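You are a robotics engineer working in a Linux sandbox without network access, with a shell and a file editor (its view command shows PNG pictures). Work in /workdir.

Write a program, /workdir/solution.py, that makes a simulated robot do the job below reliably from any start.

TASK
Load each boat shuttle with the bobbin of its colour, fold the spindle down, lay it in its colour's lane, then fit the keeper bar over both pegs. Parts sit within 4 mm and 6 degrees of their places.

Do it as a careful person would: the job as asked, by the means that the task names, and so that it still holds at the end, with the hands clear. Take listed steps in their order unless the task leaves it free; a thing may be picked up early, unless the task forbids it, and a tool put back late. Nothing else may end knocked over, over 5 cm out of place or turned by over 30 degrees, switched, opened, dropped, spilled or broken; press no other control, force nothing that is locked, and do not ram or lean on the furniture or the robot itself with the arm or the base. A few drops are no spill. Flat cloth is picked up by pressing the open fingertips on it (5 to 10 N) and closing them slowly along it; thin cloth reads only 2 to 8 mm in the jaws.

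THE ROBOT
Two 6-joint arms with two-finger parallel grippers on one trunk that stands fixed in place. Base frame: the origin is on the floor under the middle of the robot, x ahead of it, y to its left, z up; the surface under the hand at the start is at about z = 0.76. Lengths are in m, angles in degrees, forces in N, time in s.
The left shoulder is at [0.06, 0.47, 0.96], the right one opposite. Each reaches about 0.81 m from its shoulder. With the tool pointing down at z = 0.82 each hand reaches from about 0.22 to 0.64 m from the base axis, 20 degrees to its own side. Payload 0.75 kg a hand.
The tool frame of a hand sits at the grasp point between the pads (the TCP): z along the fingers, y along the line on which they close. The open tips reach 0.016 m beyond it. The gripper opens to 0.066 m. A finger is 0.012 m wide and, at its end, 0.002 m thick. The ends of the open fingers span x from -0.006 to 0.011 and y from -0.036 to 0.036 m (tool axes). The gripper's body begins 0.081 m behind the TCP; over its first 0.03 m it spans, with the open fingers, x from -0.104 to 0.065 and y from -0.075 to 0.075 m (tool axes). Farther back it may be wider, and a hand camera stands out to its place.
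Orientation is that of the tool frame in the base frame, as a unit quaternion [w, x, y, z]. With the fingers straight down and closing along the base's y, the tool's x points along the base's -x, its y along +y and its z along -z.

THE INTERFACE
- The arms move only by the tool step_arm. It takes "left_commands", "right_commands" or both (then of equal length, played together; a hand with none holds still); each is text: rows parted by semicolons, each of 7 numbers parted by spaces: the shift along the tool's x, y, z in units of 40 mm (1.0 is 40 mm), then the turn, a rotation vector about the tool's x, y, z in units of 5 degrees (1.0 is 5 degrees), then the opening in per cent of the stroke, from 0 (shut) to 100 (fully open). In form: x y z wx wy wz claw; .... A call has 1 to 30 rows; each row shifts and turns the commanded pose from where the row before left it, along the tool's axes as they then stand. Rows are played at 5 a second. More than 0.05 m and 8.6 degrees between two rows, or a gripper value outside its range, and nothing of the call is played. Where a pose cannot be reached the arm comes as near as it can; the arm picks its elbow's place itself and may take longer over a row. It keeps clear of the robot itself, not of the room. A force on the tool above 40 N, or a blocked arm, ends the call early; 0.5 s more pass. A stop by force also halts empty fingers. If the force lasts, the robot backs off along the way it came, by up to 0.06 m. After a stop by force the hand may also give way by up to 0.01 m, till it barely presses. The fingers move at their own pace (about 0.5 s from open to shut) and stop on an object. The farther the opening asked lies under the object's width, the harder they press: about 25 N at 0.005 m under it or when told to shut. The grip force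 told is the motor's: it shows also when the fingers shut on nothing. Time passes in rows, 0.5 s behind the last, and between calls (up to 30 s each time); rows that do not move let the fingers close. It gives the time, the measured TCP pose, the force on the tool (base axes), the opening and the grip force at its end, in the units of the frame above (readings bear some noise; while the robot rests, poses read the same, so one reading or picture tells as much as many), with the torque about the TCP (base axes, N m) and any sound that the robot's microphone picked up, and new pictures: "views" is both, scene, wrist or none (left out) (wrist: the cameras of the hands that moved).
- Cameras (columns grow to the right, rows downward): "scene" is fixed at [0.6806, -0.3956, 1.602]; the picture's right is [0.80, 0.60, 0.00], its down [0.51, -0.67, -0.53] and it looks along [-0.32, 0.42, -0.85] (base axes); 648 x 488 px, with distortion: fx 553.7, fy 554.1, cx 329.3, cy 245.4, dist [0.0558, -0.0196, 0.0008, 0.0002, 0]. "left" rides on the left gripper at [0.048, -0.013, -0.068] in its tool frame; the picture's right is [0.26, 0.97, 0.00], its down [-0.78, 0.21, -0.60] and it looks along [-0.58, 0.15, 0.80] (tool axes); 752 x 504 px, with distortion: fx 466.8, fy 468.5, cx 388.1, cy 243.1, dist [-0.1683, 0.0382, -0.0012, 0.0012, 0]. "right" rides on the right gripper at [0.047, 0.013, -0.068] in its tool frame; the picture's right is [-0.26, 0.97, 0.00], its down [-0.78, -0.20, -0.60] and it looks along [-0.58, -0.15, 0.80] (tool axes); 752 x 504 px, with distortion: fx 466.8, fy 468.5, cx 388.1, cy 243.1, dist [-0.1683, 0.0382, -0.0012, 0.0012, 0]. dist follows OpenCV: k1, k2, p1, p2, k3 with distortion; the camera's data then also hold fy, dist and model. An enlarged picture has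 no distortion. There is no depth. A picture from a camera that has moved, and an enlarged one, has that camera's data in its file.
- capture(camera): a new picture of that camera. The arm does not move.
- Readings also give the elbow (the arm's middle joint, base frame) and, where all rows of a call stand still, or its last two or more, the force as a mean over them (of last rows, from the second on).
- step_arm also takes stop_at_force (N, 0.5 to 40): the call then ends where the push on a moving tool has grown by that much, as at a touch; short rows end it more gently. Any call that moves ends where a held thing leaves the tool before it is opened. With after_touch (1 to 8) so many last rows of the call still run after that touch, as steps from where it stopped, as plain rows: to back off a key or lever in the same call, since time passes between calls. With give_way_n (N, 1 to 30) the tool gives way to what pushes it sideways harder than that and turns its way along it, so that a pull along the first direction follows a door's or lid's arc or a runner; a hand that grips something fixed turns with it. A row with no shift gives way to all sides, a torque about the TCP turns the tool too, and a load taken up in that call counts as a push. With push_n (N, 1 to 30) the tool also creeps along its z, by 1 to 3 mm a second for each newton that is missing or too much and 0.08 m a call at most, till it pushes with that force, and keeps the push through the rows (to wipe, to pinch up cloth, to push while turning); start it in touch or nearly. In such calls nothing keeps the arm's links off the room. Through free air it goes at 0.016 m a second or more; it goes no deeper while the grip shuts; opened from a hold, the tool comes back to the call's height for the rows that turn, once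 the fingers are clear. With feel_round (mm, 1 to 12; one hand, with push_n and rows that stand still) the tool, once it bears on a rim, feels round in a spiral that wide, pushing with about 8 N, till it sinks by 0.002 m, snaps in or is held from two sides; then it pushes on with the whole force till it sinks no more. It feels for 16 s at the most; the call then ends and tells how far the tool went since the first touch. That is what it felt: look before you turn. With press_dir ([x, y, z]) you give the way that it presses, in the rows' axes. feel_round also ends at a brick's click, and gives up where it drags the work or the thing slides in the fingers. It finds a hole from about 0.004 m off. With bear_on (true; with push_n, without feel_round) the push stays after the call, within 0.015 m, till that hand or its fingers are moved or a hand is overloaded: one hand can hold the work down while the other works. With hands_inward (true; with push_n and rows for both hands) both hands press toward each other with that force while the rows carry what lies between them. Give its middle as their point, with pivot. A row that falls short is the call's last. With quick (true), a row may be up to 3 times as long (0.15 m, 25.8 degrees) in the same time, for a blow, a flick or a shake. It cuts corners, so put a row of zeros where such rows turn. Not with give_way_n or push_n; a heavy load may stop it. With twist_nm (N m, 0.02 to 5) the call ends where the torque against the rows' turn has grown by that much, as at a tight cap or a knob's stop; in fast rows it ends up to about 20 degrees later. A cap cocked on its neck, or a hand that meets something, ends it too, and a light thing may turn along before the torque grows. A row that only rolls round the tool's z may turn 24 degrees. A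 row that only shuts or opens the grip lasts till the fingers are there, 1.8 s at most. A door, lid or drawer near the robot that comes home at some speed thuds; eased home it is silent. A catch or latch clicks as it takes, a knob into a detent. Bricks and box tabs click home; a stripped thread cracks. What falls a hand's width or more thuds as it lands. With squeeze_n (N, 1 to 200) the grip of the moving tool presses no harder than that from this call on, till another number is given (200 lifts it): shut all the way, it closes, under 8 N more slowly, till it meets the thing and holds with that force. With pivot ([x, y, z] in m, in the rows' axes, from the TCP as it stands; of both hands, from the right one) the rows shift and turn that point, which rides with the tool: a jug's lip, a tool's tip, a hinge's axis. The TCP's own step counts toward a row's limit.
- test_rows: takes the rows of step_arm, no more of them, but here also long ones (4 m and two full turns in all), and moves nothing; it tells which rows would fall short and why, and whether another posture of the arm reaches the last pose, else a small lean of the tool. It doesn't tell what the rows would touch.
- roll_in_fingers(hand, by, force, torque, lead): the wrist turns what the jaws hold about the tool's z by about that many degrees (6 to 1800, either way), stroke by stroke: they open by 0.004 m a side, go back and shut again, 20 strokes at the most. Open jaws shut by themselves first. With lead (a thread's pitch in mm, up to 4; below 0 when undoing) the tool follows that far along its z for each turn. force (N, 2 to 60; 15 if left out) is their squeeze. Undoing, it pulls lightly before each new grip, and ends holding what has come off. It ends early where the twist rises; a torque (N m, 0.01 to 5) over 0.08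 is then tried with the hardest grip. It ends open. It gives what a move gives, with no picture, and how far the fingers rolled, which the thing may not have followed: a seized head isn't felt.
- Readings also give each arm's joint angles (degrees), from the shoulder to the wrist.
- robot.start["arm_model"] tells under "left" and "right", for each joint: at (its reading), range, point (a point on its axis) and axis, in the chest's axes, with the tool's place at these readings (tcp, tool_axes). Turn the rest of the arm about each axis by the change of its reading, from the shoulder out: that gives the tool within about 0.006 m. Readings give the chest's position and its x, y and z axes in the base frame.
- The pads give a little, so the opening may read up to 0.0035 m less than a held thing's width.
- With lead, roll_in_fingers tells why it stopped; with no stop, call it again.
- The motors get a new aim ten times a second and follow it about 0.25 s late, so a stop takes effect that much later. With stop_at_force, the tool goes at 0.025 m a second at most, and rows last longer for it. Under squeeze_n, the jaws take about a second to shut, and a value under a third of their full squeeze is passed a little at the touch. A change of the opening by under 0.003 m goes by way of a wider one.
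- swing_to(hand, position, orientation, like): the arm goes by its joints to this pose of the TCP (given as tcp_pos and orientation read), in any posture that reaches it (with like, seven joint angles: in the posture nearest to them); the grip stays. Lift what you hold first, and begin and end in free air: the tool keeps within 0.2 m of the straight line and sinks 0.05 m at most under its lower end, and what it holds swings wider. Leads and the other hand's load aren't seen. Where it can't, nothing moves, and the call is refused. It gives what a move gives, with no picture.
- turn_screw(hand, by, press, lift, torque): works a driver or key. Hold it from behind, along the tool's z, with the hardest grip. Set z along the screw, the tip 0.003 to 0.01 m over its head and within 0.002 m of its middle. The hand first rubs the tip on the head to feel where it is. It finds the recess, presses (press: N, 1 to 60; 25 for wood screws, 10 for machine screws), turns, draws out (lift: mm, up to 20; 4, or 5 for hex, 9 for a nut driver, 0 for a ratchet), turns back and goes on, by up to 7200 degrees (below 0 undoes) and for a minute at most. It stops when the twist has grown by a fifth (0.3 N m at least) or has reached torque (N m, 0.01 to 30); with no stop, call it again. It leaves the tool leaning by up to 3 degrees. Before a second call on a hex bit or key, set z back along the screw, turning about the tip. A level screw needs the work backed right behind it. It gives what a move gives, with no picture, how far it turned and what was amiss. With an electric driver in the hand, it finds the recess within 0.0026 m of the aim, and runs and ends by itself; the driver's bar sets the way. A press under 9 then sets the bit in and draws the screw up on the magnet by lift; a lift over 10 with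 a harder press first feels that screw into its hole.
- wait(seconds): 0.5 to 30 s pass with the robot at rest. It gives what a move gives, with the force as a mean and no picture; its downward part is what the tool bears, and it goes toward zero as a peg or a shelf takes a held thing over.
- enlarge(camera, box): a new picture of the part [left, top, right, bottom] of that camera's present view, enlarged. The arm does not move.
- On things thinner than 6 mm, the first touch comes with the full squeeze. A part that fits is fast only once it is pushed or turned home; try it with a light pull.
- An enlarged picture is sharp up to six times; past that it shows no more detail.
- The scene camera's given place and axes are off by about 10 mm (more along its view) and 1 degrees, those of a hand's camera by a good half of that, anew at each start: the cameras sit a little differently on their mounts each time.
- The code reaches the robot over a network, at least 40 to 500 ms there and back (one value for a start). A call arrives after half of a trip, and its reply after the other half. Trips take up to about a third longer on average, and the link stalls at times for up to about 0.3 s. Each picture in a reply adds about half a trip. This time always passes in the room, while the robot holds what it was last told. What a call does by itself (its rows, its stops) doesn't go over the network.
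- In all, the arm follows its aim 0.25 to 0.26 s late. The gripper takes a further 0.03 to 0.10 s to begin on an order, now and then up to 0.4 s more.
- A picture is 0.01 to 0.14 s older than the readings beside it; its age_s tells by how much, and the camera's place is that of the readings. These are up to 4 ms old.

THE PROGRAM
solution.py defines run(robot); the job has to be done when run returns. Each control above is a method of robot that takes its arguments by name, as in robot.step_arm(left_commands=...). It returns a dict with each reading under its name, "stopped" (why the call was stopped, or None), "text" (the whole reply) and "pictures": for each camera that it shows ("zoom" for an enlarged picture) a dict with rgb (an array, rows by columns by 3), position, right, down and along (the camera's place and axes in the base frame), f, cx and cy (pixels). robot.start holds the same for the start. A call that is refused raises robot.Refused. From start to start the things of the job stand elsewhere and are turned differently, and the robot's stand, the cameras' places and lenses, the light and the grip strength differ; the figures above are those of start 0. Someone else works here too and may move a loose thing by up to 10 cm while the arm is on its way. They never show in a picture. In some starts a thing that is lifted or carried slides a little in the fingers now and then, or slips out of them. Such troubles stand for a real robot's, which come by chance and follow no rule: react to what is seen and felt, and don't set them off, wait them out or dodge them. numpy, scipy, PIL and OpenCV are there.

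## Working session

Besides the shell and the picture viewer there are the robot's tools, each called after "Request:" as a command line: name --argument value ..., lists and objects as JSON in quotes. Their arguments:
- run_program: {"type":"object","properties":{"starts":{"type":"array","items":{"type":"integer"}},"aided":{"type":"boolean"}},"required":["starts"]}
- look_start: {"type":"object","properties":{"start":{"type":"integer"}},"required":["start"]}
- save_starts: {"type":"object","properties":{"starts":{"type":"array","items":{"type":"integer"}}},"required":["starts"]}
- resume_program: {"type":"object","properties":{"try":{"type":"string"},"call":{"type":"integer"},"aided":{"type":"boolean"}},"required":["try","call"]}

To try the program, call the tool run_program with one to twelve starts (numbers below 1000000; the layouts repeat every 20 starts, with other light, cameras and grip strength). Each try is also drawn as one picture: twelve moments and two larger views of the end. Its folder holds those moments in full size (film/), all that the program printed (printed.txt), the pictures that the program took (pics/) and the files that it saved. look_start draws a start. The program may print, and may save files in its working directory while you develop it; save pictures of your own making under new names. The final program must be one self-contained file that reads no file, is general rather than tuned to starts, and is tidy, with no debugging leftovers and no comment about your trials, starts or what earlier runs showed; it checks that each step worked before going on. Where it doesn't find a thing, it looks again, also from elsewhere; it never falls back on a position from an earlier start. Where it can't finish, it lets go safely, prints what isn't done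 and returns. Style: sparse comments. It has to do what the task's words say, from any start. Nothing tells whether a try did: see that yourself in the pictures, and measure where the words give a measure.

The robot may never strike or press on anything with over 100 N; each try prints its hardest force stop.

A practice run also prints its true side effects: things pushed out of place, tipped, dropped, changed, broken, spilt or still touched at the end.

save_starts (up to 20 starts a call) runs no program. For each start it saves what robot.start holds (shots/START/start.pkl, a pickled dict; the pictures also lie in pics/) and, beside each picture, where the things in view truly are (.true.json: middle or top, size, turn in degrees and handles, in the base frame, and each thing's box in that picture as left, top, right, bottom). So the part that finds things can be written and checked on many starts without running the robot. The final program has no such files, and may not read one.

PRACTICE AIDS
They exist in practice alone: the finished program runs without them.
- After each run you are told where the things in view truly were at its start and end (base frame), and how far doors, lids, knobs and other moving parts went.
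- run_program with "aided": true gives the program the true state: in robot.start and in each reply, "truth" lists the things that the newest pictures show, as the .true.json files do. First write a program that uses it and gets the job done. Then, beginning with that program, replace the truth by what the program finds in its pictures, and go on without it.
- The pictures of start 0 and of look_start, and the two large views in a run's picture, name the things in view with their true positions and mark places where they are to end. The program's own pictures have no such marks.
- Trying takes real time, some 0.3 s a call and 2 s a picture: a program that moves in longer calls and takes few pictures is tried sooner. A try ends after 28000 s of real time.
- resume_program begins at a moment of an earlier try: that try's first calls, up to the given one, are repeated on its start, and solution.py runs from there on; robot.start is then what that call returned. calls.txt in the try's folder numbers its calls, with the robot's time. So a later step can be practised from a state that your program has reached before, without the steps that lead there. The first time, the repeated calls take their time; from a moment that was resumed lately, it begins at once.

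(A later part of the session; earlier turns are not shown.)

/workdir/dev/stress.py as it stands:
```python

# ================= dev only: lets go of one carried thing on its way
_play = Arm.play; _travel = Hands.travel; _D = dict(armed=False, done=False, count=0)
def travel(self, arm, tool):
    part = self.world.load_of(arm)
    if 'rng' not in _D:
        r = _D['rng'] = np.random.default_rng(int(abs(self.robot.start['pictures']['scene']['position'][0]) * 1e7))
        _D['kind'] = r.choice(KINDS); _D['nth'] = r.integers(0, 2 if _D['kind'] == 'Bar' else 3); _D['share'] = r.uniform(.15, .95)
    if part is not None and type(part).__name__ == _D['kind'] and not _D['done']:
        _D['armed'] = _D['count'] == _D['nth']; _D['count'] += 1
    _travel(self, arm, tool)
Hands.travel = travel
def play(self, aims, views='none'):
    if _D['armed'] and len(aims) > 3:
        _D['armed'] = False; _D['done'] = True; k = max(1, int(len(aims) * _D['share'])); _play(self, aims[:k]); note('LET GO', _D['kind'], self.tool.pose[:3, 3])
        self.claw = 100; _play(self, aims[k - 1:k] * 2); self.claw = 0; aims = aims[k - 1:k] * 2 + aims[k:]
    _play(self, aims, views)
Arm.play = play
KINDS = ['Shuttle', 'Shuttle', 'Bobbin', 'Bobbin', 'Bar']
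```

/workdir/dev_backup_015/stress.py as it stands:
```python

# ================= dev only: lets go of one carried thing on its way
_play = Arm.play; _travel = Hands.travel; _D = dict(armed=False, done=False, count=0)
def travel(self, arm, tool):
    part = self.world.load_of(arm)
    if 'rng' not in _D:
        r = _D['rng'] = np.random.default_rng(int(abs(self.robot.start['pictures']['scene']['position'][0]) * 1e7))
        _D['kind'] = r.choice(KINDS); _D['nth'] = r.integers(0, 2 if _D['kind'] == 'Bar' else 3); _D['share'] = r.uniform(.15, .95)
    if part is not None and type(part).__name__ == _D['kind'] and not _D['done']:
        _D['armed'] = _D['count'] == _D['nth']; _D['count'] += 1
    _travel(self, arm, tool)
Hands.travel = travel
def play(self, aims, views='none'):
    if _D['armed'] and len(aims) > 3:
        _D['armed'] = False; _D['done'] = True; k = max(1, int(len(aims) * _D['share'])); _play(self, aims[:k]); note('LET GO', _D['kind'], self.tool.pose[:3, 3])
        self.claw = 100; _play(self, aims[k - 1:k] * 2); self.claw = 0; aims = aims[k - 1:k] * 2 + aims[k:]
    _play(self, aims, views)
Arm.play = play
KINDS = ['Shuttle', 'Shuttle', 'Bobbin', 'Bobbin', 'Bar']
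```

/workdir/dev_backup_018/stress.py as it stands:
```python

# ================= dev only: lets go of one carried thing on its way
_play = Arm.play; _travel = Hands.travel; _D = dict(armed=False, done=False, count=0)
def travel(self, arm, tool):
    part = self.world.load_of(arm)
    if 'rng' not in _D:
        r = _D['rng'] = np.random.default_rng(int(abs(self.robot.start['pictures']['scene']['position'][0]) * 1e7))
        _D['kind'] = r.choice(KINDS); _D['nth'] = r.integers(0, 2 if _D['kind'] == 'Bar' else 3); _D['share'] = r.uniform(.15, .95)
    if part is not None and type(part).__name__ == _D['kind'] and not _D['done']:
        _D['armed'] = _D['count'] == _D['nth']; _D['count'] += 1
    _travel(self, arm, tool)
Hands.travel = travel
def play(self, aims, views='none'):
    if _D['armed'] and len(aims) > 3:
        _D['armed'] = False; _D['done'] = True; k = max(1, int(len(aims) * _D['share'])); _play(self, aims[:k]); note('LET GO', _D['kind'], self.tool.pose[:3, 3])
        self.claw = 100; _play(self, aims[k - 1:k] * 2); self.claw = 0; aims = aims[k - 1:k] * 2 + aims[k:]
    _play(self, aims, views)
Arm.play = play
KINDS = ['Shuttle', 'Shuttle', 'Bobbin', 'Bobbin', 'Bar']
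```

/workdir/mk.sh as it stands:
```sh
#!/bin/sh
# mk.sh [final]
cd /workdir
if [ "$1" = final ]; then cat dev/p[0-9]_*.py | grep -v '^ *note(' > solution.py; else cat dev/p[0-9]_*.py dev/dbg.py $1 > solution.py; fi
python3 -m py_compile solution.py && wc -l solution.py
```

Request:
run_program --starts '[91,92,93,101]' --aided true

```text
start 91: the program ran to its end; ended at 478 s after 304 calls; force stops 0; side effects: none; picture: runs/021_start91/film.png
truly, at the start (base frame, m): shuttle rack middle [0.393, 0.165, 0.789], turned -89.0 degrees; purple boat shuttle middle [0.388, 0.401, 0.773], turned 176.0 degrees; purple weft bobbin middle [0.49, -0.01, 0.814], turned -87.0 degrees; yellow boat shuttle middle [0.456, 0.477, 0.773], turned 177.0 degrees; yellow weft bobbin middle [0.371, -0.017, 0.814], turned -87.0 degrees; teal boat shuttle middle [0.421, 0.323, 0.773], turned 178.0 degrees; teal weft bobbin middle [0.431, -0.013, 0.814], turned -87.0 degrees; keeper bar middle [0.31, -0.092, 0.767], turned -95.0 degrees; teal shuttle spindle middle [0.473, 0.321, 0.805], turned to 90.0 degrees (shut 0.0, open 90.0); peg board middle [0.431, -0.013, 0.778], turned -87.0 degrees; purple shuttle spindle middle [0.44, 0.397, 0.805], turned to 90.0 degrees (shut 0.0, open 90.0); yarn scale tare button middle [0.594, 0.255, 0.781], slid to -0.0 (shut 0.0, open 0.002); yellow shuttle spindle middle [0.508, 0.474, 0.805], turned to 90.0 degrees (shut 0.0, open 90.0); yarn scale middle [0.68, 0.31, 0.771], turned -90.0 degrees
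truly, at the end (base frame, m): shuttle rack middle [0.395, 0.163, 0.789], turned -88.0 degrees; purple boat shuttle middle [0.392, 0.218, 0.783], turned 2.0 degrees; purple weft bobbin middle [0.393, 0.218, 0.785], turned 92.0 degrees; yellow boat shuttle middle [0.394, 0.163, 0.783], turned -178.0 degrees; yellow weft bobbin middle [0.392, 0.163, 0.785], turned -89.0 degrees; teal boat shuttle middle [0.398, 0.107, 0.783], turned -178.0 degrees; teal weft bobbin middle [0.396, 0.107, 0.785], turned -88.0 degrees; keeper bar middle [0.394, 0.164, 0.806], turned 92.0 degrees; purple shuttle spindle middle [0.369, 0.218, 0.786], turned to -0.0 degrees (shut 0.0, open 90.0); taut yarn hank middle [0.626, -0.5, 0.813], turned -90.0 degrees; yellow shuttle spindle middle [0.417, 0.163, 0.786], turned to -0.0 degrees (shut 0.0, open 90.0)
truly, parts that move: teal shuttle spindle turns from 0 (shut) to 90 (open) degrees: 90 at the start, -0 to 90 on the way, -0 at the end; purple shuttle spindle turns from 0 (shut) to 90 (open) degrees: 90 at the start, -0 to 90 on the way, -0 at the end; yarn scale tare button slides from 0 (shut) to 2 (open) mm: -0 at the start, -0 to -0 on the way, -0 at the end; yellow shuttle spindle turns from 0 (shut) to 90 (open) degrees: 90 at the start, -0 to 90 on the way, -0 at the end
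All three shuttles are loaded and laid, and the bar is fitted.

start 92: the program ran to its end; ended at 646 s after 308 calls; force stops 0; side effects: none; picture: runs/021_start92/film.png
truly, at the start (base frame, m): shuttle rack middle [0.353, 0.126, 0.789], turned -89.0 degrees; purple boat shuttle middle [0.35, 0.344, 0.773], turned 176.0 degrees; purple weft bobbin middle [0.384, -0.05, 0.814], turned -82.0 degrees; yellow boat shuttle middle [0.353, 0.419, 0.773], turned -178.0 degrees; yellow weft bobbin middle [0.265, -0.066, 0.814], turned -82.0 degrees; teal boat shuttle middle [0.351, 0.276, 0.773], turned 178.0 degrees; teal weft bobbin middle [0.325, -0.058, 0.814], turned -82.0 degrees; keeper bar middle [0.388, -0.221, 0.767], turned 118.0 degrees; teal shuttle spindle middle [0.403, 0.274, 0.805], turned to 90.0 degrees (shut 0.0, open 90.0); purple shuttle spindle middle [0.401, 0.34, 0.805], turned to 90.0 degrees (shut 0.0, open 90.0); yarn scale tare button middle [0.544, 0.205, 0.781], slid to -0.0 (shut 0.0, open 0.002); peg board middle [0.325, -0.058, 0.778], turned -82.0 degrees; yellow shuttle spindle middle [0.405, 0.421, 0.805], turned to 90.0 degrees (shut 0.0, open 90.0); yarn scale middle [0.63, 0.26, 0.771], turned -90.0 degrees
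truly, at the end (base frame, m): shuttle rack middle [0.353, 0.126, 0.789], turned -89.0 degrees; purple boat shuttle middle [0.351, 0.181, 0.783], turned -179.0 degrees; purple weft bobbin middle [0.348, 0.181, 0.785], turned -112.0 degrees; yellow boat shuttle middle [0.352, 0.126, 0.783], turned -179.0 degrees; yellow weft bobbin middle [0.348, 0.126, 0.785], turned 91.0 degrees; teal boat shuttle middle [0.353, 0.069, 0.783], turned -179.0 degrees; teal weft bobbin middle [0.35, 0.069, 0.785], turned -90.0 degrees; keeper bar middle [0.353, 0.125, 0.806], turned 91.0 degrees; taut yarn hank middle [0.576, -0.55, 0.813], turned -90.0 degrees; purple shuttle spindle middle [0.374, 0.181, 0.786], turned to -0.0 degrees (shut 0.0, open 90.0); yellow shuttle spindle middle [0.375, 0.127, 0.786], turned to -0.0 degrees (shut 0.0, open 90.0)
truly, parts that move: teal shuttle spindle turns from 0 (shut) to 90 (open) degrees: 90 at the start, -0 to 90 on the way, -0 at the end; purple shuttle spindle turns from 0 (shut) to 90 (open) degrees: 90 at the start, -0 to 90 on the way, -0 at the end; yarn scale tare button slides from 0 (shut) to 2 (open) mm: -0 at the start, -0 to -0 on the way, -0 at the end; yellow shuttle spindle turns from 0 (shut) to 90 (open) degrees: 90 at the start, -0 to 90 on the way, -0 at the end
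All three shuttles are loaded and laid, and the bar is fitted.

start 93: the program ran to its end; ended at 505 s after 321 calls; force stops 0; side effects: none; picture: runs/021_start93/film.png
truly, at the start (base frame, m): shuttle rack middle [0.395, 0.126, 0.789], turned -97.0 degrees; purple boat shuttle middle [0.373, 0.35, 0.773], turned -171.0 degrees; purple weft bobbin middle [0.468, -0.041, 0.814], turned -80.0 degrees; yellow boat shuttle middle [0.408, 0.412, 0.773], turned 180.0 degrees; yellow weft bobbin middle [0.349, -0.061, 0.814], turned -80.0 degrees; teal boat shuttle middle [0.408, 0.28, 0.773], turned 180.0 degrees; teal weft bobbin middle [0.409, -0.051, 0.814], turned -80.0 degrees; keeper bar middle [0.342, -0.217, 0.767], turned 89.0 degrees; peg board middle [0.409, -0.051, 0.778], turned -80.0 degrees; teal shuttle spindle middle [0.46, 0.28, 0.805], turned to 90.0 degrees (shut 0.0, open 90.0); purple shuttle spindle middle [0.424, 0.358, 0.805], turned to 90.0 degrees (shut 0.0, open 90.0); yellow shuttle spindle middle [0.46, 0.412, 0.805], turned to 90.0 degrees (shut 0.0, open 90.0); yarn scale tare button middle [0.594, 0.205, 0.781], slid to -0.0 (shut 0.0, open 0.002)
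truly, at the end (base frame, m): shuttle rack middle [0.396, 0.125, 0.789], turned -97.0 degrees; purple boat shuttle middle [0.402, 0.18, 0.783], turned 174.0 degrees; purple weft bobbin middle [0.398, 0.18, 0.785], turned -114.0 degrees; yellow boat shuttle middle [0.396, 0.124, 0.783], turned 173.0 degrees; yellow weft bobbin middle [0.392, 0.124, 0.785], turned -97.0 degrees; teal boat shuttle middle [0.391, 0.068, 0.783], turned 173.0 degrees; teal weft bobbin middle [0.389, 0.068, 0.785], turned -97.0 degrees; keeper bar middle [0.396, 0.124, 0.806], turned 83.0 degrees; purple shuttle spindle middle [0.425, 0.177, 0.786], turned to -0.0 degrees (shut 0.0, open 90.0); taut yarn hank middle [0.626, -0.55, 0.813], turned -90.0 degrees; yellow shuttle spindle middle [0.419, 0.121, 0.786], turned to -0.0 degrees (shut 0.0, open 90.0)
truly, parts that move: teal shuttle spindle turns from 0 (shut) to 90 (open) degrees: 90 at the start, -0 to 90 on the way, -0 at the end; purple shuttle spindle turns from 0 (shut) to 90 (open) degrees: 90 at the start, -0 to 90 on the way, -0 at the end; yellow shuttle spindle turns from 0 (shut) to 90 (open) degrees: 90 at the start, -0 to 90 on the way, -0 at the end; yarn scale tare button slides from 0 (shut) to 2 (open) mm: -0 at the start, -0 to -0 on the way, -0 at the end
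All three shuttles are loaded and laid, and the bar is fitted.

start 101: the program ran to its end; ended at 480 s after 302 calls; force stops 0; side effects: none; picture: runs/021_start101/film.png
truly, at the start (base frame, m): shuttle rack middle [0.434, 0.131, 0.791], turned 175.0 degrees; purple boat shuttle middle [0.375, 0.341, 0.773], turned -176.0 degrees; purple weft bobbin middle [0.476, -0.106, 0.814], turned -98.0 degrees; yellow boat shuttle middle [0.385, 0.409, 0.773], turned -176.0 degrees; yellow weft bobbin middle [0.357, -0.091, 0.814], turned -98.0 degrees; teal boat shuttle middle [0.408, 0.28, 0.773], turned 180.0 degrees; teal weft bobbin middle [0.416, -0.099, 0.814], turned -98.0 degrees; keeper bar middle [0.389, -0.205, 0.767], turned 20.0 degrees; peg board middle [0.416, -0.099, 0.778], turned -98.0 degrees; teal shuttle spindle middle [0.46, 0.28, 0.805], turned to 90.0 degrees (shut 0.0, open 90.0); purple shuttle spindle middle [0.426, 0.345, 0.805], turned to 90.0 degrees (shut 0.0, open 90.0); yarn scale tare button middle [0.594, 0.205, 0.781], slid to -0.0 (shut 0.0, open 0.002); yellow shuttle spindle middle [0.437, 0.412, 0.805], turned to 90.0 degrees (shut 0.0, open 90.0); yarn scale middle [0.68, 0.26, 0.771], turned -90.0 degrees
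truly, at the end (base frame, m): shuttle rack middle [0.431, 0.133, 0.791], turned 175.0 degrees; purple boat shuttle middle [0.487, 0.128, 0.785], turned 85.0 degrees; purple weft bobbin middle [0.488, 0.132, 0.787], turned -5.0 degrees; yellow boat shuttle middle [0.432, 0.133, 0.784], turned 85.0 degrees; yellow weft bobbin middle [0.432, 0.137, 0.786], turned 175.0 degrees; teal boat shuttle middle [0.376, 0.137, 0.784], turned 85.0 degrees; teal weft bobbin middle [0.376, 0.139, 0.786], turned -5.0 degrees; keeper bar middle [0.431, 0.134, 0.807], turned -5.0 degrees; taut yarn hank middle [0.626, -0.55, 0.813], turned -90.0 degrees
truly, parts that move: teal shuttle spindle turns from 0 (shut) to 90 (open) degrees: 90 at the start, -0 to 90 on the way, -0 at the end; purple shuttle spindle turns from 0 (shut) to 90 (open) degrees: 90 at the start, -0 to 90 on the way, -0 at the end; yarn scale tare button slides from 0 (shut) to 2 (open) mm: -0 at the start, -0 to -0 on the way, -0 at the end; yellow shuttle spindle turns from 0 (shut) to 90 (open) degrees: 90 at the start, -0 to 90 on the way, -0 at the end
All three shuttles are loaded and laid, and the bar is fitted.
```

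```bash
cd /workdir; for s in 91 92 93 101; do echo == $s; grep -E 'folded|laid|stroked' runs/021_start$s/log.txt | cut -c1-160; done
```

```text
== 91
 91   157 folded 90.2611456930488 [ 0.19 -0.09 11.83]
132   214 folded 90.1817843463805 [-0.15 -0.23 14.6 ]
172   273 folded 90.36531944351557 [ 1.35 -0.24 16.84]
197   309 laid [ 1.09 -0.09 -0.38  0.08  0.02  0.04] 3.1073350926113914
205   318 stroked [14.33 -4.41  0.14] [-9.5, 7.0, 6.2]
207   320 folded 90.4170228642069 [ 0.39 -0.17 11.53]
238   367 laid [ 0.84 -0.2  -0.52  0.79 -0.02  0.17] 4.561469417972273
246   381 stroked [-16.15  -1.1    1.36] [8.0, -3.8, 0.1]
248   383 folded 90.00813390126335 [ 1.1   0.03 12.  ]
275   424 laid [ 0.57  0.79 -0.07  0.38 -0.    0.11] 0.4536030556756341
== 92
 87   192 folded 88.67814160247326 [-0.28  0.43 14.42]
128   269 folded 91.12311881225949 [ 1.82  0.54 14.68]
172   354 folded 90.39996589805253 [ 0.84 -0.31 13.54]
197   401 laid [ 0.99  0.87 -0.34 -0.42  0.14  0.09] 2.3253777626634466
223   450 laid [ 0.75  0.71  0.02 -0.3  -0.11 -0.15] 1.603898784859222
253   506 laid [ 1.04 -0.97 -0.24 -0.52 -0.04  0.05] 2.368897319252161
== 93
 85   154 folded 90.1977621106881 [ 1.05 -0.39 17.87]
128   215 folded 90.40025264598391 [ 0.71  0.09 14.95]
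169   273 folded 89.97432642294234 [ 0.6   0.2  12.95]
195   307 laid [ 0.66  0.76 -0.3   0.95  0.3  -0.31] 2.627383108902986
203   316 stroked [14.3  -7.9   1.08] [-10.2, 7.3, 6.0]
205   318 folded 90.3325385691592 [ 0.68 -0.1  11.6 ]
231   354 laid [ 0.12  0.84 -0.14  0.72  0.24  0.21] 1.5971149417487958
258   392 laid [ 0.89  0.39 -0.25  0.42  0.19 -0.07] 5.841222406923944
267   404 stroked [18.96 -4.71  0.24] [-7.4, 6.4, 4.3]
269   405 folded 90.1387048897392 [ 1.22 -0.23 14.38]
== 101
 85   146 folded 90.08429785897948 [ 0.65 -0.24 14.1 ]
126   204 folded 90.09011785093217 [ 0.38 -0.59 15.04]
166   266 folded 90.26301177369584 [ 1.06 -0.22 14.38]
192   302 laid [ 0.5  -0.48 -0.53 -0.62  0.1   0.1 ] 3.3259097355833465
200   310 stroked [  2.93 -15.6    1.14] [-4.8, 8.0, 5.8]
202   312 folded 90.19488528931811 [ 0.62  0.15 12.08]
229   353 laid [-0.29 -0.31 -0.39 -0.19  0.15 -0.11] 2.233281354621603
255   393 laid [-0.04 -0.35 -0.55 -0.34  0.13 -0.11] 2.0640848767608144
```

```bash
cd /workdir; sed -i "s/^KINDS = .*/KINDS = ['Shuttle', 'Shuttle', 'Bar']/" dev/stress.py; ./mk.sh dev/stress.py; cp -r dev dev_backup_021
```

```text
2004 solution.py
```

Request:
run_program --starts '[94,95,96,97,98,99,100,102,103,104]' --aided true

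```text
start 94: the program ran to its end; ended at 579 s after 326 calls; force stops 0; side effects: none; picture: runs/022_start94/film.png
truly, at the start (base frame, m): shuttle rack middle [0.39, 0.104, 0.789], turned -92.0 degrees; purple boat shuttle middle [0.411, 0.348, 0.773], turned 179.0 degrees; purple weft bobbin middle [0.45, -0.064, 0.814], turned -82.0 degrees; yellow boat shuttle middle [0.391, 0.406, 0.773], turned 178.0 degrees; yellow weft bobbin middle [0.331, -0.08, 0.814], turned -82.0 degrees; teal boat shuttle middle [0.427, 0.268, 0.773], turned -6.0 degrees; teal weft bobbin middle [0.39, -0.072, 0.814], turned -82.0 degrees; keeper bar middle [0.403, -0.21, 0.767], turned -14.0 degrees; peg board middle [0.39, -0.072, 0.778], turned -82.0 degrees; teal shuttle spindle middle [0.375, 0.273, 0.805], turned to 90.0 degrees (shut 0.0, open 90.0); purple shuttle spindle middle [0.463, 0.347, 0.805], turned to 90.0 degrees (shut 0.0, open 90.0); yellow shuttle spindle middle [0.443, 0.404, 0.805], turned to 90.0 degrees (shut 0.0, open 90.0); yarn scale tare button middle [0.594, 0.205, 0.781], slid to -0.0 (shut 0.0, open 0.002)
truly, at the end (base frame, m): shuttle rack middle [0.39, 0.104, 0.789], turned -92.0 degrees; purple boat shuttle middle [0.391, 0.161, 0.783], turned -1.0 degrees; purple weft bobbin middle [0.394, 0.161, 0.785], turned 89.0 degrees; yellow boat shuttle middle [0.391, 0.104, 0.783], turned -2.0 degrees; yellow weft bobbin middle [0.393, 0.103, 0.785], turned 88.0 degrees; teal boat shuttle middle [0.387, 0.048, 0.783], turned -1.0 degrees; teal weft bobbin middle [0.389, 0.048, 0.785], turned 89.0 degrees; keeper bar middle [0.39, 0.104, 0.806], turned -92.0 degrees; purple shuttle spindle middle [0.368, 0.161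, 0.786], turned to -0.0 degrees (shut 0.0, open 90.0); taut yarn hank middle [0.626, -0.55, 0.813], turned -90.0 degrees
truly, parts that move: teal shuttle spindle turns from 0 (shut) to 90 (open) degrees: 90 at the start, -0 to 90 on the way, -0 at the end; purple shuttle spindle turns from 0 (shut) to 90 (open) degrees: 90 at the start, -0 to 90 on the way, -0 at the end; yellow shuttle spindle turns from 0 (shut) to 90 (open) degrees: 90 at the start, -0 to 90 on the way, -0 at the end; yarn scale tare button slides from 0 (shut) to 2 (open) mm: -0 at the start, -0 to -0 on the way, -0 at the end
Setback: the teal shuttle slipped out of the fingers
All three shuttles are loaded and laid, and the bar is fitted.

start 95: the program ran to its end; ended at 800 s after 384 calls; force stops 0; side effects: none; picture: runs/022_start95/film.png
truly, at the start (base frame, m): shuttle rack middle [0.36, 0.077, 0.789], turned -88.0 degrees; purple boat shuttle middle [0.323, 0.299, 0.773], turned -174.0 degrees; purple weft bobbin middle [0.436, -0.082, 0.814], turned -82.0 degrees; yellow boat shuttle middle [0.387, 0.368, 0.773], turned 179.0 degrees; yellow weft bobbin middle [0.318, -0.099, 0.814], turned -82.0 degrees; teal boat shuttle middle [0.358, 0.23, 0.773], turned 180.0 degrees; teal weft bobbin middle [0.377, -0.091, 0.814], turned -82.0 degrees; keeper bar middle [0.377, -0.258, 0.767], turned -53.0 degrees; teal shuttle spindle middle [0.41, 0.23, 0.805], turned to 90.0 degrees (shut 0.0, open 90.0); purple shuttle spindle middle [0.375, 0.305, 0.805], turned to 90.0 degrees (shut 0.0, open 90.0); peg board middle [0.377, -0.091, 0.778], turned -82.0 degrees; yarn scale tare button middle [0.544, 0.155, 0.781], slid to -0.0 (shut 0.0, open 0.002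); yellow shuttle spindle middle [0.439, 0.366, 0.805], turned to 90.0 degrees (shut 0.0, open 90.0); yarn scale middle [0.63, 0.21, 0.771], turned -90.0 degrees
truly, at the end (base frame, m): shuttle rack middle [0.36, 0.076, 0.789], turned -88.0 degrees; purple boat shuttle middle [0.357, 0.131, 0.783], turned -178.0 degrees; purple weft bobbin middle [0.355, 0.131, 0.785], turned 92.0 degrees; yellow boat shuttle middle [0.359, 0.076, 0.783], turned -178.0 degrees; yellow weft bobbin middle [0.356, 0.076, 0.785], turned -88.0 degrees; teal boat shuttle middle [0.361, 0.019, 0.783], turned -178.0 degrees; teal weft bobbin middle [0.359, 0.019, 0.785], turned -88.0 degrees; keeper bar middle [0.36, 0.076, 0.806], turned -88.0 degrees; taut yarn hank middle [0.576, -0.6, 0.813], turned -90.0 degrees; purple shuttle spindle middle [0.38, 0.132, 0.786], turned to -0.0 degrees (shut 0.0, open 90.0)
truly, parts that move: teal shuttle spindle turns from 0 (shut) to 90 (open) degrees: 90 at the start, -0 to 90 on the way, -0 at the end; purple shuttle spindle turns from 0 (shut) to 90 (open) degrees: 90 at the start, -0 to 90 on the way, -0 at the end; yarn scale tare button slides from 0 (shut) to 2 (open) mm: -0 at the start, -0 to -0 on the way, -0 at the end; yellow shuttle spindle turns from 0 (shut) to 90 (open) degrees: 90 at the start, -0 to 90 on the way, -0 at the end
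Setback: the purple shuttle slipped out of the fingers
Setback: the purple shuttle lies overturned
Setback: the right hand finds no grasp on the purple shuttle
All three shuttles are loaded and laid, and the bar is fitted.

start 96: the program ran to its end; ended at 573 s after 328 calls; force stops 0; side effects: none; picture: runs/022_start96/film.png
truly, at the start (base frame, m): shuttle rack middle [0.448, 0.082, 0.789], turned -87.0 degrees; purple boat shuttle middle [0.472, 0.309, 0.773], turned -179.0 degrees; purple weft bobbin middle [0.494, -0.089, 0.814], turned -97.0 degrees; yellow boat shuttle middle [0.489, 0.378, 0.773], turned 176.0 degrees; yellow weft bobbin middle [0.374, -0.074, 0.814], turned -97.0 degrees; teal boat shuttle middle [0.425, 0.247, 0.773], turned 176.0 degrees; teal weft bobbin middle [0.434, -0.082, 0.814], turned -97.0 degrees; keeper bar middle [0.398, -0.288, 0.767], turned 117.0 degrees; peg board middle [0.434, -0.082, 0.778], turned -97.0 degrees; teal shuttle spindle middle [0.477, 0.243, 0.805], turned to 90.0 degrees (shut 0.0, open 90.0); purple shuttle spindle middle [0.524, 0.31, 0.805], turned to 90.0 degrees (shut 0.0, open 90.0); yellow shuttle spindle middle [0.541, 0.375, 0.805], turned to 90.0 degrees (shut 0.0, open 90.0); yarn scale tare button middle [0.644, 0.155, 0.781], slid to -0.0 (shut 0.0, open 0.002)
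truly, at the end (base frame, m): shuttle rack middle [0.448, 0.082, 0.789], turned -87.0 degrees; purple boat shuttle middle [0.444, 0.138, 0.783], turned -177.0 degrees; purple weft bobbin middle [0.442, 0.137, 0.785], turned -87.0 degrees; yellow boat shuttle middle [0.45, 0.081, 0.783], turned -177.0 degrees; yellow weft bobbin middle [0.448, 0.081, 0.785], turned -87.0 degrees; teal boat shuttle middle [0.451, 0.025, 0.783], turned -177.0 degrees; teal weft bobbin middle [0.449, 0.025, 0.785], turned 93.0 degrees; keeper bar middle [0.448, 0.081, 0.806], turned 93.0 degrees
truly, parts that move: teal shuttle spindle turns from 0 (shut) to 90 (open) degrees: 90 at the start, -0 to 90 on the way, -0 at the end; purple shuttle spindle turns from 0 (shut) to 90 (open) degrees: 90 at the start, -0 to 90 on the way, -0 at the end; yellow shuttle spindle turns from 0 (shut) to 90 (open) degrees: 90 at the start, -0 to 90 on the way, -0 at the end; yarn scale tare button slides from 0 (shut) to 2 (open) mm: -0 at the start, -0 to -0 on the way, -0 at the end
Setback: the yellow shuttle slipped out of the fingers
All three shuttles are loaded and laid, and the bar is fitted.

start 97: the program ran to its end; ended at 894 s after 399 calls; force stops 0; side effects: none; picture: runs/022_start97/film.png
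truly, at the start (base frame, m): shuttle rack middle [0.439, 0.078, 0.789], turned -93.0 degrees; purple boat shuttle middle [0.472, 0.294, 0.773], turned 176.0 degrees; purple weft bobbin middle [0.53, -0.118, 0.814], turned -96.0 degrees; yellow boat shuttle middle [0.569, 0.407, 0.773], turned 14.0 degrees; yellow weft bobbin middle [0.411, -0.105, 0.814], turned -96.0 degrees; teal boat shuttle middle [0.454, 0.228, 0.773], turned -180.0 degrees; teal weft bobbin middle [0.47, -0.112, 0.814], turned -96.0 degrees; keeper bar middle [0.439, -0.197, 0.767], turned 8.0 degrees; peg board middle [0.47, -0.112, 0.778], turned -96.0 degrees; teal shuttle spindle middle [0.506, 0.228, 0.805], turned to 90.0 degrees (shut 0.0, open 90.0); purple shuttle spindle middle [0.524, 0.291, 0.805], turned to 90.0 degrees (shut 0.0, open 90.0); yellow shuttle spindle middle [0.519, 0.394, 0.805], turned to 90.0 degrees (shut 0.0, open 90.0); yarn scale tare button middle [0.644, 0.155, 0.781], slid to -0.0 (shut 0.0, open 0.002)
truly, at the end (base frame, m): shuttle rack middle [0.439, 0.078, 0.789], turned -93.0 degrees; purple boat shuttle middle [0.441, 0.133, 0.783], turned 177.0 degrees; purple weft bobbin middle [0.439, 0.133, 0.785], turned 87.0 degrees; yellow boat shuttle middle [0.439, 0.079, 0.783], turned -2.0 degrees; yellow weft bobbin middle [0.442, 0.078, 0.785], turned -92.0 degrees; teal boat shuttle middle [0.436, 0.022, 0.783], turned 177.0 degrees; teal weft bobbin middle [0.434, 0.021, 0.785], turned -93.0 degrees; keeper bar middle [0.438, 0.079, 0.806], turned 87.0 degrees
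truly, parts that move: teal shuttle spindle turns from 0 (shut) to 90 (open) degrees: 90 at the start, -0 to 90 on the way, -0 at the end; purple shuttle spindle turns from 0 (shut) to 90 (open) degrees: 90 at the start, -0 to 90 on the way, -0 at the end; yellow shuttle spindle turns from 0 (shut) to 90 (open) degrees: 90 at the start, -0 to 90 on the way, -0 at the end; yarn scale tare button slides from 0 (shut) to 2 (open) mm: -0 at the start, -0 to -0 on the way, -0 at the end
Setback: the left arm stopped: stopped in row 13 (left hand): the held thing left the tool; the commanded pose is now the measured one
Setback: the purple shuttle lies overturned
Setback: the left arm stopped: stopped in row 1 (left hand): the held thing left the tool; the commanded pose is now the measured one
Setback: the purple shuttle is not where it was
Setback: something lies in the yellow lane
Setback: something lies in the yellow lane
Setback: the purple shuttle slipped out of the fingers
All three shuttles are loaded and laid, and the bar is fitted.

start 98: the program ran to its end; ended at 431 s after 270 calls; force stops 0; side effects: none; picture: runs/022_start98/film.png
truly, at the start (base frame, m): shuttle rack middle [0.399, 0.17, 0.789], turned -97.0 degrees; purple boat shuttle middle [0.413, 0.405, 0.773], turned -177.0 degrees; purple weft bobbin middle [0.471, -0.019, 0.814], turned -98.0 degrees; yellow boat shuttle middle [0.457, 0.473, 0.773], turned -3.0 degrees; yellow weft bobbin middle [0.352, -0.002, 0.814], turned -98.0 degrees; teal boat shuttle middle [0.382, 0.335, 0.773], turned 178.0 degrees; teal weft bobbin middle [0.412, -0.01, 0.814], turned -98.0 degrees; keeper bar middle [0.412, -0.115, 0.767], turned -25.0 degrees; peg board middle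 [0.412, -0.01, 0.778], turned -98.0 degrees; teal shuttle spindle middle [0.434, 0.333, 0.805], turned to 90.0 degrees (shut 0.0, open 90.0); purple shuttle spindle middle [0.465, 0.408, 0.805], turned to 90.0 degrees (shut 0.0, open 90.0); yarn scale tare button middle [0.594, 0.255, 0.781], slid to -0.0 (shut 0.0, open 0.002); yellow shuttle spindle middle [0.405, 0.476, 0.805], turned to 90.0 degrees (shut 0.0, open 90.0); yarn scale middle [0.68, 0.31, 0.771], turned -90.0 degrees
truly, at the end (base frame, m): shuttle rack middle [0.399, 0.17, 0.789], turned -97.0 degrees; purple boat shuttle middle [0.415, 0.404, 0.773], turned -178.0 degrees; purple weft bobbin middle [0.412, 0.404, 0.775], turned -88.0 degrees; yellow boat shuttle middle [0.4, 0.17, 0.783], turned -6.0 degrees; yellow weft bobbin middle [0.401, 0.169, 0.785], turned 84.0 degrees; teal boat shuttle middle [0.417, 0.225, 0.787], turned 174.0 degrees; keeper bar middle [0.412, -0.115, 0.767], turned -25.0 degrees; purple shuttle spindle middle [0.437, 0.405, 0.776], turned to -0.0 degrees (shut 0.0, open 90.0); peg board middle [0.41, -0.007, 0.778], turned -97.0 degrees; taut yarn hank middle [0.626, -0.5, 0.813], turned -90.0 degrees; yellow shuttle spindle middle [0.377, 0.172, 0.786], turned to -0.0 degrees (shut 0.0, open 90.0)
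truly, parts that move: teal shuttle spindle turns from 0 (shut) to 90 (open) degrees: 90 at the start, -0 to 90 on the way, 1.4 at the end; purple shuttle spindle turns from 0 (shut) to 90 (open) degrees: 90 at the start, -0 to 90 on the way, -0 at the end; yarn scale tare button slides from 0 (shut) to 2 (open) mm: -0 at the start, -0 to -0 on the way, -0 at the end; yellow shuttle spindle turns from 0 (shut) to 90 (open) degrees: 90 at the start, -0 to 90 on the way, -0 at the end
Setback: the teal shuttle slipped out of the fingers
Setback: the teal shuttle lies overturned
Setback: the right hand finds no grasp on the teal shuttle
Setback: the right hand finds no grasp on the teal shuttle
Setback: something lies in the purple lane
Setback: something lies in the purple lane
Setback: the right hand finds no grasp on the teal shuttle
Setback: the right hand finds no grasp on the teal shuttle
Setback: something lies in the purple lane
Setback: something lies in the purple lane
Setback: the right hand finds no grasp on the teal shuttle
Setback: the right hand finds no grasp on the teal shuttle
Setback: something lies in the purple lane
Setback: something lies in the purple lane
Setback: cannot find the teal bobbin
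Not done: turn the teal shuttle upright; lay the purple shuttle in its lane; fit the keeper bar

start 99: the program ran to its end; ended at 685 s after 379 calls; force stops 0; side effects: none; picture: runs/022_start99/film.png
truly, at the start (base frame, m): shuttle rack middle [0.396, 0.064, 0.789], turned -95.0 degrees; purple boat shuttle middle [0.457, 0.287, 0.774], turned 0.0 degrees; purple weft bobbin middle [0.434, -0.126, 0.814], turned -103.0 degrees; yellow boat shuttle middle [0.522, 0.374, 0.773], turned -177.0 degrees; yellow weft bobbin middle [0.317, -0.098, 0.814], turned -103.0 degrees; teal boat shuttle middle [0.408, 0.23, 0.773], turned 180.0 degrees; teal weft bobbin middle [0.376, -0.112, 0.814], turned -103.0 degrees; keeper bar middle [0.409, -0.289, 0.767], turned -38.0 degrees; teal shuttle spindle middle [0.46, 0.23, 0.805], turned to 90.0 degrees (shut 0.0, open 90.0); purple shuttle spindle middle [0.405, 0.287, 0.806], turned to 90.0 degrees (shut 0.0, open 90.0); peg board middle [0.376, -0.112, 0.778], turned -103.0 degrees; yarn scale tare button middle [0.594, 0.155, 0.781], slid to -0.0 (shut 0.0, open 0.002); yellow shuttle spindle middle [0.574, 0.377, 0.805], turned to 90.0 degrees (shut 0.0, open 90.0); yarn scale middle [0.68, 0.21, 0.771], turned -90.0 degrees
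truly, at the end (base frame, m): shuttle rack middle [0.397, 0.064, 0.789], turned -95.0 degrees; purple boat shuttle middle [0.402, 0.12, 0.783], turned -4.0 degrees; purple weft bobbin middle [0.404, 0.12, 0.785], turned 86.0 degrees; yellow boat shuttle middle [0.397, 0.065, 0.783], turned -5.0 degrees; yellow weft bobbin middle [0.399, 0.065, 0.785], turned 86.0 degrees; teal boat shuttle middle [0.392, 0.008, 0.783], turned 176.0 degrees; teal weft bobbin middle [0.39, 0.008, 0.785], turned -34.0 degrees; keeper bar middle [0.396, 0.064, 0.806], turned -95.0 degrees; taut yarn hank middle [0.626, -0.6, 0.813], turned -90.0 degrees; purple shuttle spindle middle [0.38, 0.122, 0.786], turned to -0.0 degrees (shut 0.0, open 90.0)
truly, parts that move: teal shuttle spindle turns from 0 (shut) to 90 (open) degrees: 90 at the start, -0 to 90 on the way, -0 at the end; purple shuttle spindle turns from 0 (shut) to 90 (open) degrees: 90 at the start, -0 to 90 on the way, -0 at the end; yarn scale tare button slides from 0 (shut) to 2 (open) mm: -0 at the start, -0 to -0 on the way, -0 at the end; yellow shuttle spindle turns from 0 (shut) to 90 (open) degrees: 90 at the start, -0 to 90 on the way, -0 at the end
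Setback: the yellow shuttle slipped out of the fingers
All three shuttles are loaded and laid, and the bar is fitted.

start 100: the program ran to its end; ended at 507 s after 314 calls; force stops 0; side effects: none; picture: runs/022_start100/film.png
truly, at the start (base frame, m): shuttle rack middle [0.405, 0.104, 0.789], turned -89.0 degrees; purple boat shuttle middle [0.414, 0.349, 0.773], turned -175.0 degrees; purple weft bobbin middle [0.468, -0.06, 0.814], turned -90.0 degrees; yellow boat shuttle middle [0.419, 0.411, 0.773], turned 179.0 degrees; yellow weft bobbin middle [0.348, -0.06, 0.814], turned -90.0 degrees; teal boat shuttle middle [0.423, 0.251, 0.773], turned 179.0 degrees; teal weft bobbin middle [0.408, -0.06, 0.814], turned -90.0 degrees; keeper bar middle [0.41, -0.236, 0.767], turned -87.0 degrees; peg board middle [0.408, -0.06, 0.778], turned -90.0 degrees; teal shuttle spindle middle [0.475, 0.25, 0.805], turned to 90.0 degrees (shut 0.0, open 90.0); purple shuttle spindle middle [0.466, 0.353, 0.805], turned to 90.0 degrees (shut 0.0, open 90.0); yellow shuttle spindle middle [0.471, 0.41, 0.805], turned to 90.0 degrees (shut 0.0, open 90.0); yarn scale tare button middle [0.594, 0.205, 0.781], slid to -0.0 (shut 0.0, open 0.002)
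truly, at the end (base frame, m): shuttle rack middle [0.377, 0.093, 0.789], turned -90.0 degrees; purple boat shuttle middle [0.376, 0.149, 0.783], turned 180.0 degrees; purple weft bobbin middle [0.374, 0.149, 0.785], turned -90.0 degrees; yellow boat shuttle middle [0.377, 0.093, 0.783], turned -180.0 degrees; yellow weft bobbin middle [0.375, 0.093, 0.785], turned -90.0 degrees; teal boat shuttle middle [0.378, 0.037, 0.783], turned 0.0 degrees; teal weft bobbin middle [0.38, 0.037, 0.785], turned 89.0 degrees; keeper bar middle [0.377, 0.093, 0.806], turned -90.0 degrees; taut yarn hank middle [0.626, -0.55, 0.813], turned -90.0 degrees; purple shuttle spindle middle [0.399, 0.148, 0.786], turned to -0.0 degrees (shut 0.0, open 90.0)
truly, parts that move: teal shuttle spindle turns from 0 (shut) to 90 (open) degrees: 90 at the start, -0 to 90 on the way, -0 at the end; purple shuttle spindle turns from 0 (shut) to 90 (open) degrees: 90 at the start, -0 to 90 on the way, -0 at the end; yellow shuttle spindle turns from 0 (shut) to 90 (open) degrees: 90 at the start, -0 to 90 on the way, -0 at the end; yarn scale tare button slides from 0 (shut) to 2 (open) mm: -0 at the start, -0 to -0 on the way, -0 at the end
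Setback: the yellow shuttle slipped out of the fingers
All three shuttles are loaded and laid, and the bar is fitted.

start 102: the program ran to its end; ended at 580 s after 344 calls; force stops 0; side effects: none; picture: runs/022_start102/film.png
truly, at the start (base frame, m): shuttle rack middle [0.448, 0.117, 0.789], turned -87.0 degrees; purple boat shuttle middle [0.453, 0.339, 0.773], turned 179.0 degrees; purple weft bobbin middle [0.494, -0.078, 0.814], turned -101.0 degrees; yellow boat shuttle middle [0.482, 0.427, 0.773], turned -179.0 degrees; yellow weft bobbin middle [0.376, -0.055, 0.814], turned -101.0 degrees; teal boat shuttle middle [0.429, 0.277, 0.773], turned -180.0 degrees; teal weft bobbin middle [0.435, -0.066, 0.814], turned -101.0 degrees; keeper bar middle [0.46, -0.235, 0.767], turned -50.0 degrees; peg board middle [0.435, -0.066, 0.778], turned -101.0 degrees; teal shuttle spindle middle [0.481, 0.277, 0.805], turned to 90.0 degrees (shut 0.0, open 90.0); purple shuttle spindle middle [0.505, 0.339, 0.805], turned to 90.0 degrees (shut 0.0, open 90.0)
truly, at the end (base frame, m): shuttle rack middle [0.45, 0.116, 0.789], turned -87.0 degrees; purple boat shuttle middle [0.448, 0.171, 0.783], turned -177.0 degrees; purple weft bobbin middle [0.446, 0.171, 0.785], turned 93.0 degrees; yellow boat shuttle middle [0.451, 0.117, 0.783], turned 4.0 degrees; yellow weft bobbin middle [0.453, 0.117, 0.785], turned -86.0 degrees; teal boat shuttle middle [0.452, 0.06, 0.783], turned -177.0 degrees; teal weft bobbin middle [0.45, 0.06, 0.785], turned -87.0 degrees; keeper bar middle [0.45, 0.116, 0.806], turned 93.0 degrees
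truly, parts that move: teal shuttle spindle turns from 0 (shut) to 90 (open) degrees: 90 at the start, -0 to 90 on the way, -0 at the end; purple shuttle spindle turns from 0 (shut) to 90 (open) degrees: 90 at the start, -0 to 90 on the way, -0 at the end; yarn scale tare button slides from 0 (shut) to 2 (open) mm: -0 at the start, -0 to -0 on the way, -0 at the end; yellow shuttle spindle turns from 0 (shut) to 90 (open) degrees: 90 at the start, -0 to 90 on the way, -0 at the end
Setback: the purple shuttle slipped out of the fingers
All three shuttles are loaded and laid, and the bar is fitted.

start 103: the program ran to its end; ended at 583 s after 324 calls; force stops 0; side effects: none; picture: runs/022_start103/film.png
truly, at the start (base frame, m): shuttle rack middle [0.402, 0.108, 0.789], turned 92.0 degrees; purple boat shuttle middle [0.382, 0.342, 0.773], turned 180.0 degrees; purple weft bobbin middle [0.444, -0.071, 0.814], turned -85.0 degrees; yellow boat shuttle middle [0.382, 0.43, 0.773], turned -178.0 degrees; yellow weft bobbin middle [0.325, -0.081, 0.814], turned -85.0 degrees; teal boat shuttle middle [0.396, 0.268, 0.773], turned 173.0 degrees; teal weft bobbin middle [0.385, -0.076, 0.814], turned -85.0 degrees; keeper bar middle [0.441, -0.238, 0.767], turned 129.0 degrees; teal shuttle spindle middle [0.448, 0.261, 0.805], turned to 90.0 degrees (shut 0.0, open 90.0); purple shuttle spindle middle [0.434, 0.342, 0.805], turned to 90.0 degrees (shut 0.0, open 90.0); yarn scale tare button middle [0.594, 0.205, 0.781], slid to -0.0 (shut 0.0, open 0.002); peg board middle [0.385, -0.076, 0.778], turned -85.0 degrees; yellow shuttle spindle middle [0.434, 0.432, 0.805], turned to 90.0 degrees (shut 0.0, open 90.0); yarn scale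 middle [0.68, 0.26, 0.771], turned -90.0 degrees
truly, at the end (base frame, m): shuttle rack middle [0.402, 0.108, 0.789], turned 92.0 degrees; purple boat shuttle middle [0.404, 0.051, 0.783], turned -178.0 degrees; purple weft bobbin middle [0.402, 0.051, 0.785], turned -88.0 degrees; yellow boat shuttle middle [0.402, 0.107, 0.783], turned -178.0 degrees; yellow weft bobbin middle [0.4, 0.107, 0.785], turned 93.0 degrees; teal boat shuttle middle [0.399, 0.163, 0.783], turned -178.0 degrees; teal weft bobbin middle [0.397, 0.163, 0.785], turned -88.0 degrees; keeper bar middle [0.402, 0.108, 0.806], turned 92.0 degrees; taut yarn hank middle [0.626, -0.55, 0.813], turned -90.0 degrees; teal shuttle spindle middle [0.422, 0.164, 0.786], turned to -0.0 degrees (shut 0.0, open 90.0)
truly, parts that move: teal shuttle spindle turns from 0 (shut) to 90 (open) degrees: 90 at the start, -0 to 90 on the way, -0 at the end; purple shuttle spindle turns from 0 (shut) to 90 (open) degrees: 90 at the start, -0 to 90 on the way, -0 at the end; yarn scale tare button slides from 0 (shut) to 2 (open) mm: -0 at the start, -0 to -0 on the way, -0 at the end; yellow shuttle spindle turns from 0 (shut) to 90 (open) degrees: 90 at the start, -0 to 90 on the way, -0 at the end
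Setback: the bar slipped out of the fingers
All three shuttles are loaded and laid, and the bar is fitted.

start 104: the program ran to its end; ended at 668 s after 359 calls; force stops 0; side effects: none; picture: runs/022_start104/film.png
truly, at the start (base frame, m): shuttle rack middle [0.384, 0.099, 0.789], turned -88.0 degrees; purple boat shuttle middle [0.414, 0.345, 0.773], turned -178.0 degrees; purple weft bobbin middle [0.432, -0.073, 0.814], turned -92.0 degrees; yellow boat shuttle middle [0.404, 0.428, 0.773], turned 176.0 degrees; yellow weft bobbin middle [0.312, -0.07, 0.814], turned -92.0 degrees; teal boat shuttle middle [0.398, 0.277, 0.773], turned 178.0 degrees; teal weft bobbin middle [0.372, -0.072, 0.814], turned -92.0 degrees; keeper bar middle [0.409, -0.21, 0.767], turned -157.0 degrees; teal shuttle spindle middle [0.45, 0.275, 0.805], turned to 90.0 degrees (shut 0.0, open 90.0); purple shuttle spindle middle [0.466, 0.347, 0.805], turned to 90.0 degrees (shut 0.0, open 90.0); yarn scale tare button middle [0.594, 0.205, 0.781], slid to -0.0 (shut 0.0, open 0.002); peg board middle [0.372, -0.072, 0.778], turned -92.0 degrees; yellow shuttle spindle middle [0.456, 0.424, 0.805], turned to 90.0 degrees (shut 0.0, open 90.0); yarn scale middle [0.68, 0.26, 0.771], turned -90.0 degrees
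truly, at the end (base frame, m): shuttle rack middle [0.384, 0.1, 0.789], turned -88.0 degrees; purple boat shuttle middle [0.384, 0.156, 0.783], turned 2.0 degrees; purple weft bobbin middle [0.386, 0.156, 0.785], turned -88.0 degrees; yellow boat shuttle middle [0.386, 0.099, 0.783], turned 2.0 degrees; yellow weft bobbin middle [0.388, 0.099, 0.785], turned 92.0 degrees; teal boat shuttle middle [0.388, 0.044, 0.783], turned 2.0 degrees; teal weft bobbin middle [0.39, 0.044, 0.785], turned 92.0 degrees; keeper bar middle [0.384, 0.1, 0.806], turned -88.0 degrees; purple shuttle spindle middle [0.361, 0.155, 0.786], turned to -0.0 degrees (shut 0.0, open 90.0); taut yarn hank middle [0.626, -0.55, 0.813], turned -90.0 degrees; yellow shuttle spindle middle [0.363, 0.098, 0.786], turned to -0.0 degrees (shut 0.0, open 90.0)
truly, parts that move: teal shuttle spindle turns from 0 (shut) to 90 (open) degrees: 90 at the start, -0 to 90 on the way, -0 at the end; purple shuttle spindle turns from 0 (shut) to 90 (open) degrees: 90 at the start, -0 to 90 on the way, -0 at the end; yarn scale tare button slides from 0 (shut) to 2 (open) mm: -0 at the start, -0 to -0 on the way, -0 at the end; yellow shuttle spindle turns from 0 (shut) to 90 (open) degrees: 90 at the start, -0 to 90 on the way, -0 at the end
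Setback: the purple shuttle slipped out of the fingers
Setback: the purple shuttle lies overturned
All three shuttles are loaded and laid, and the bar is fitted.
```

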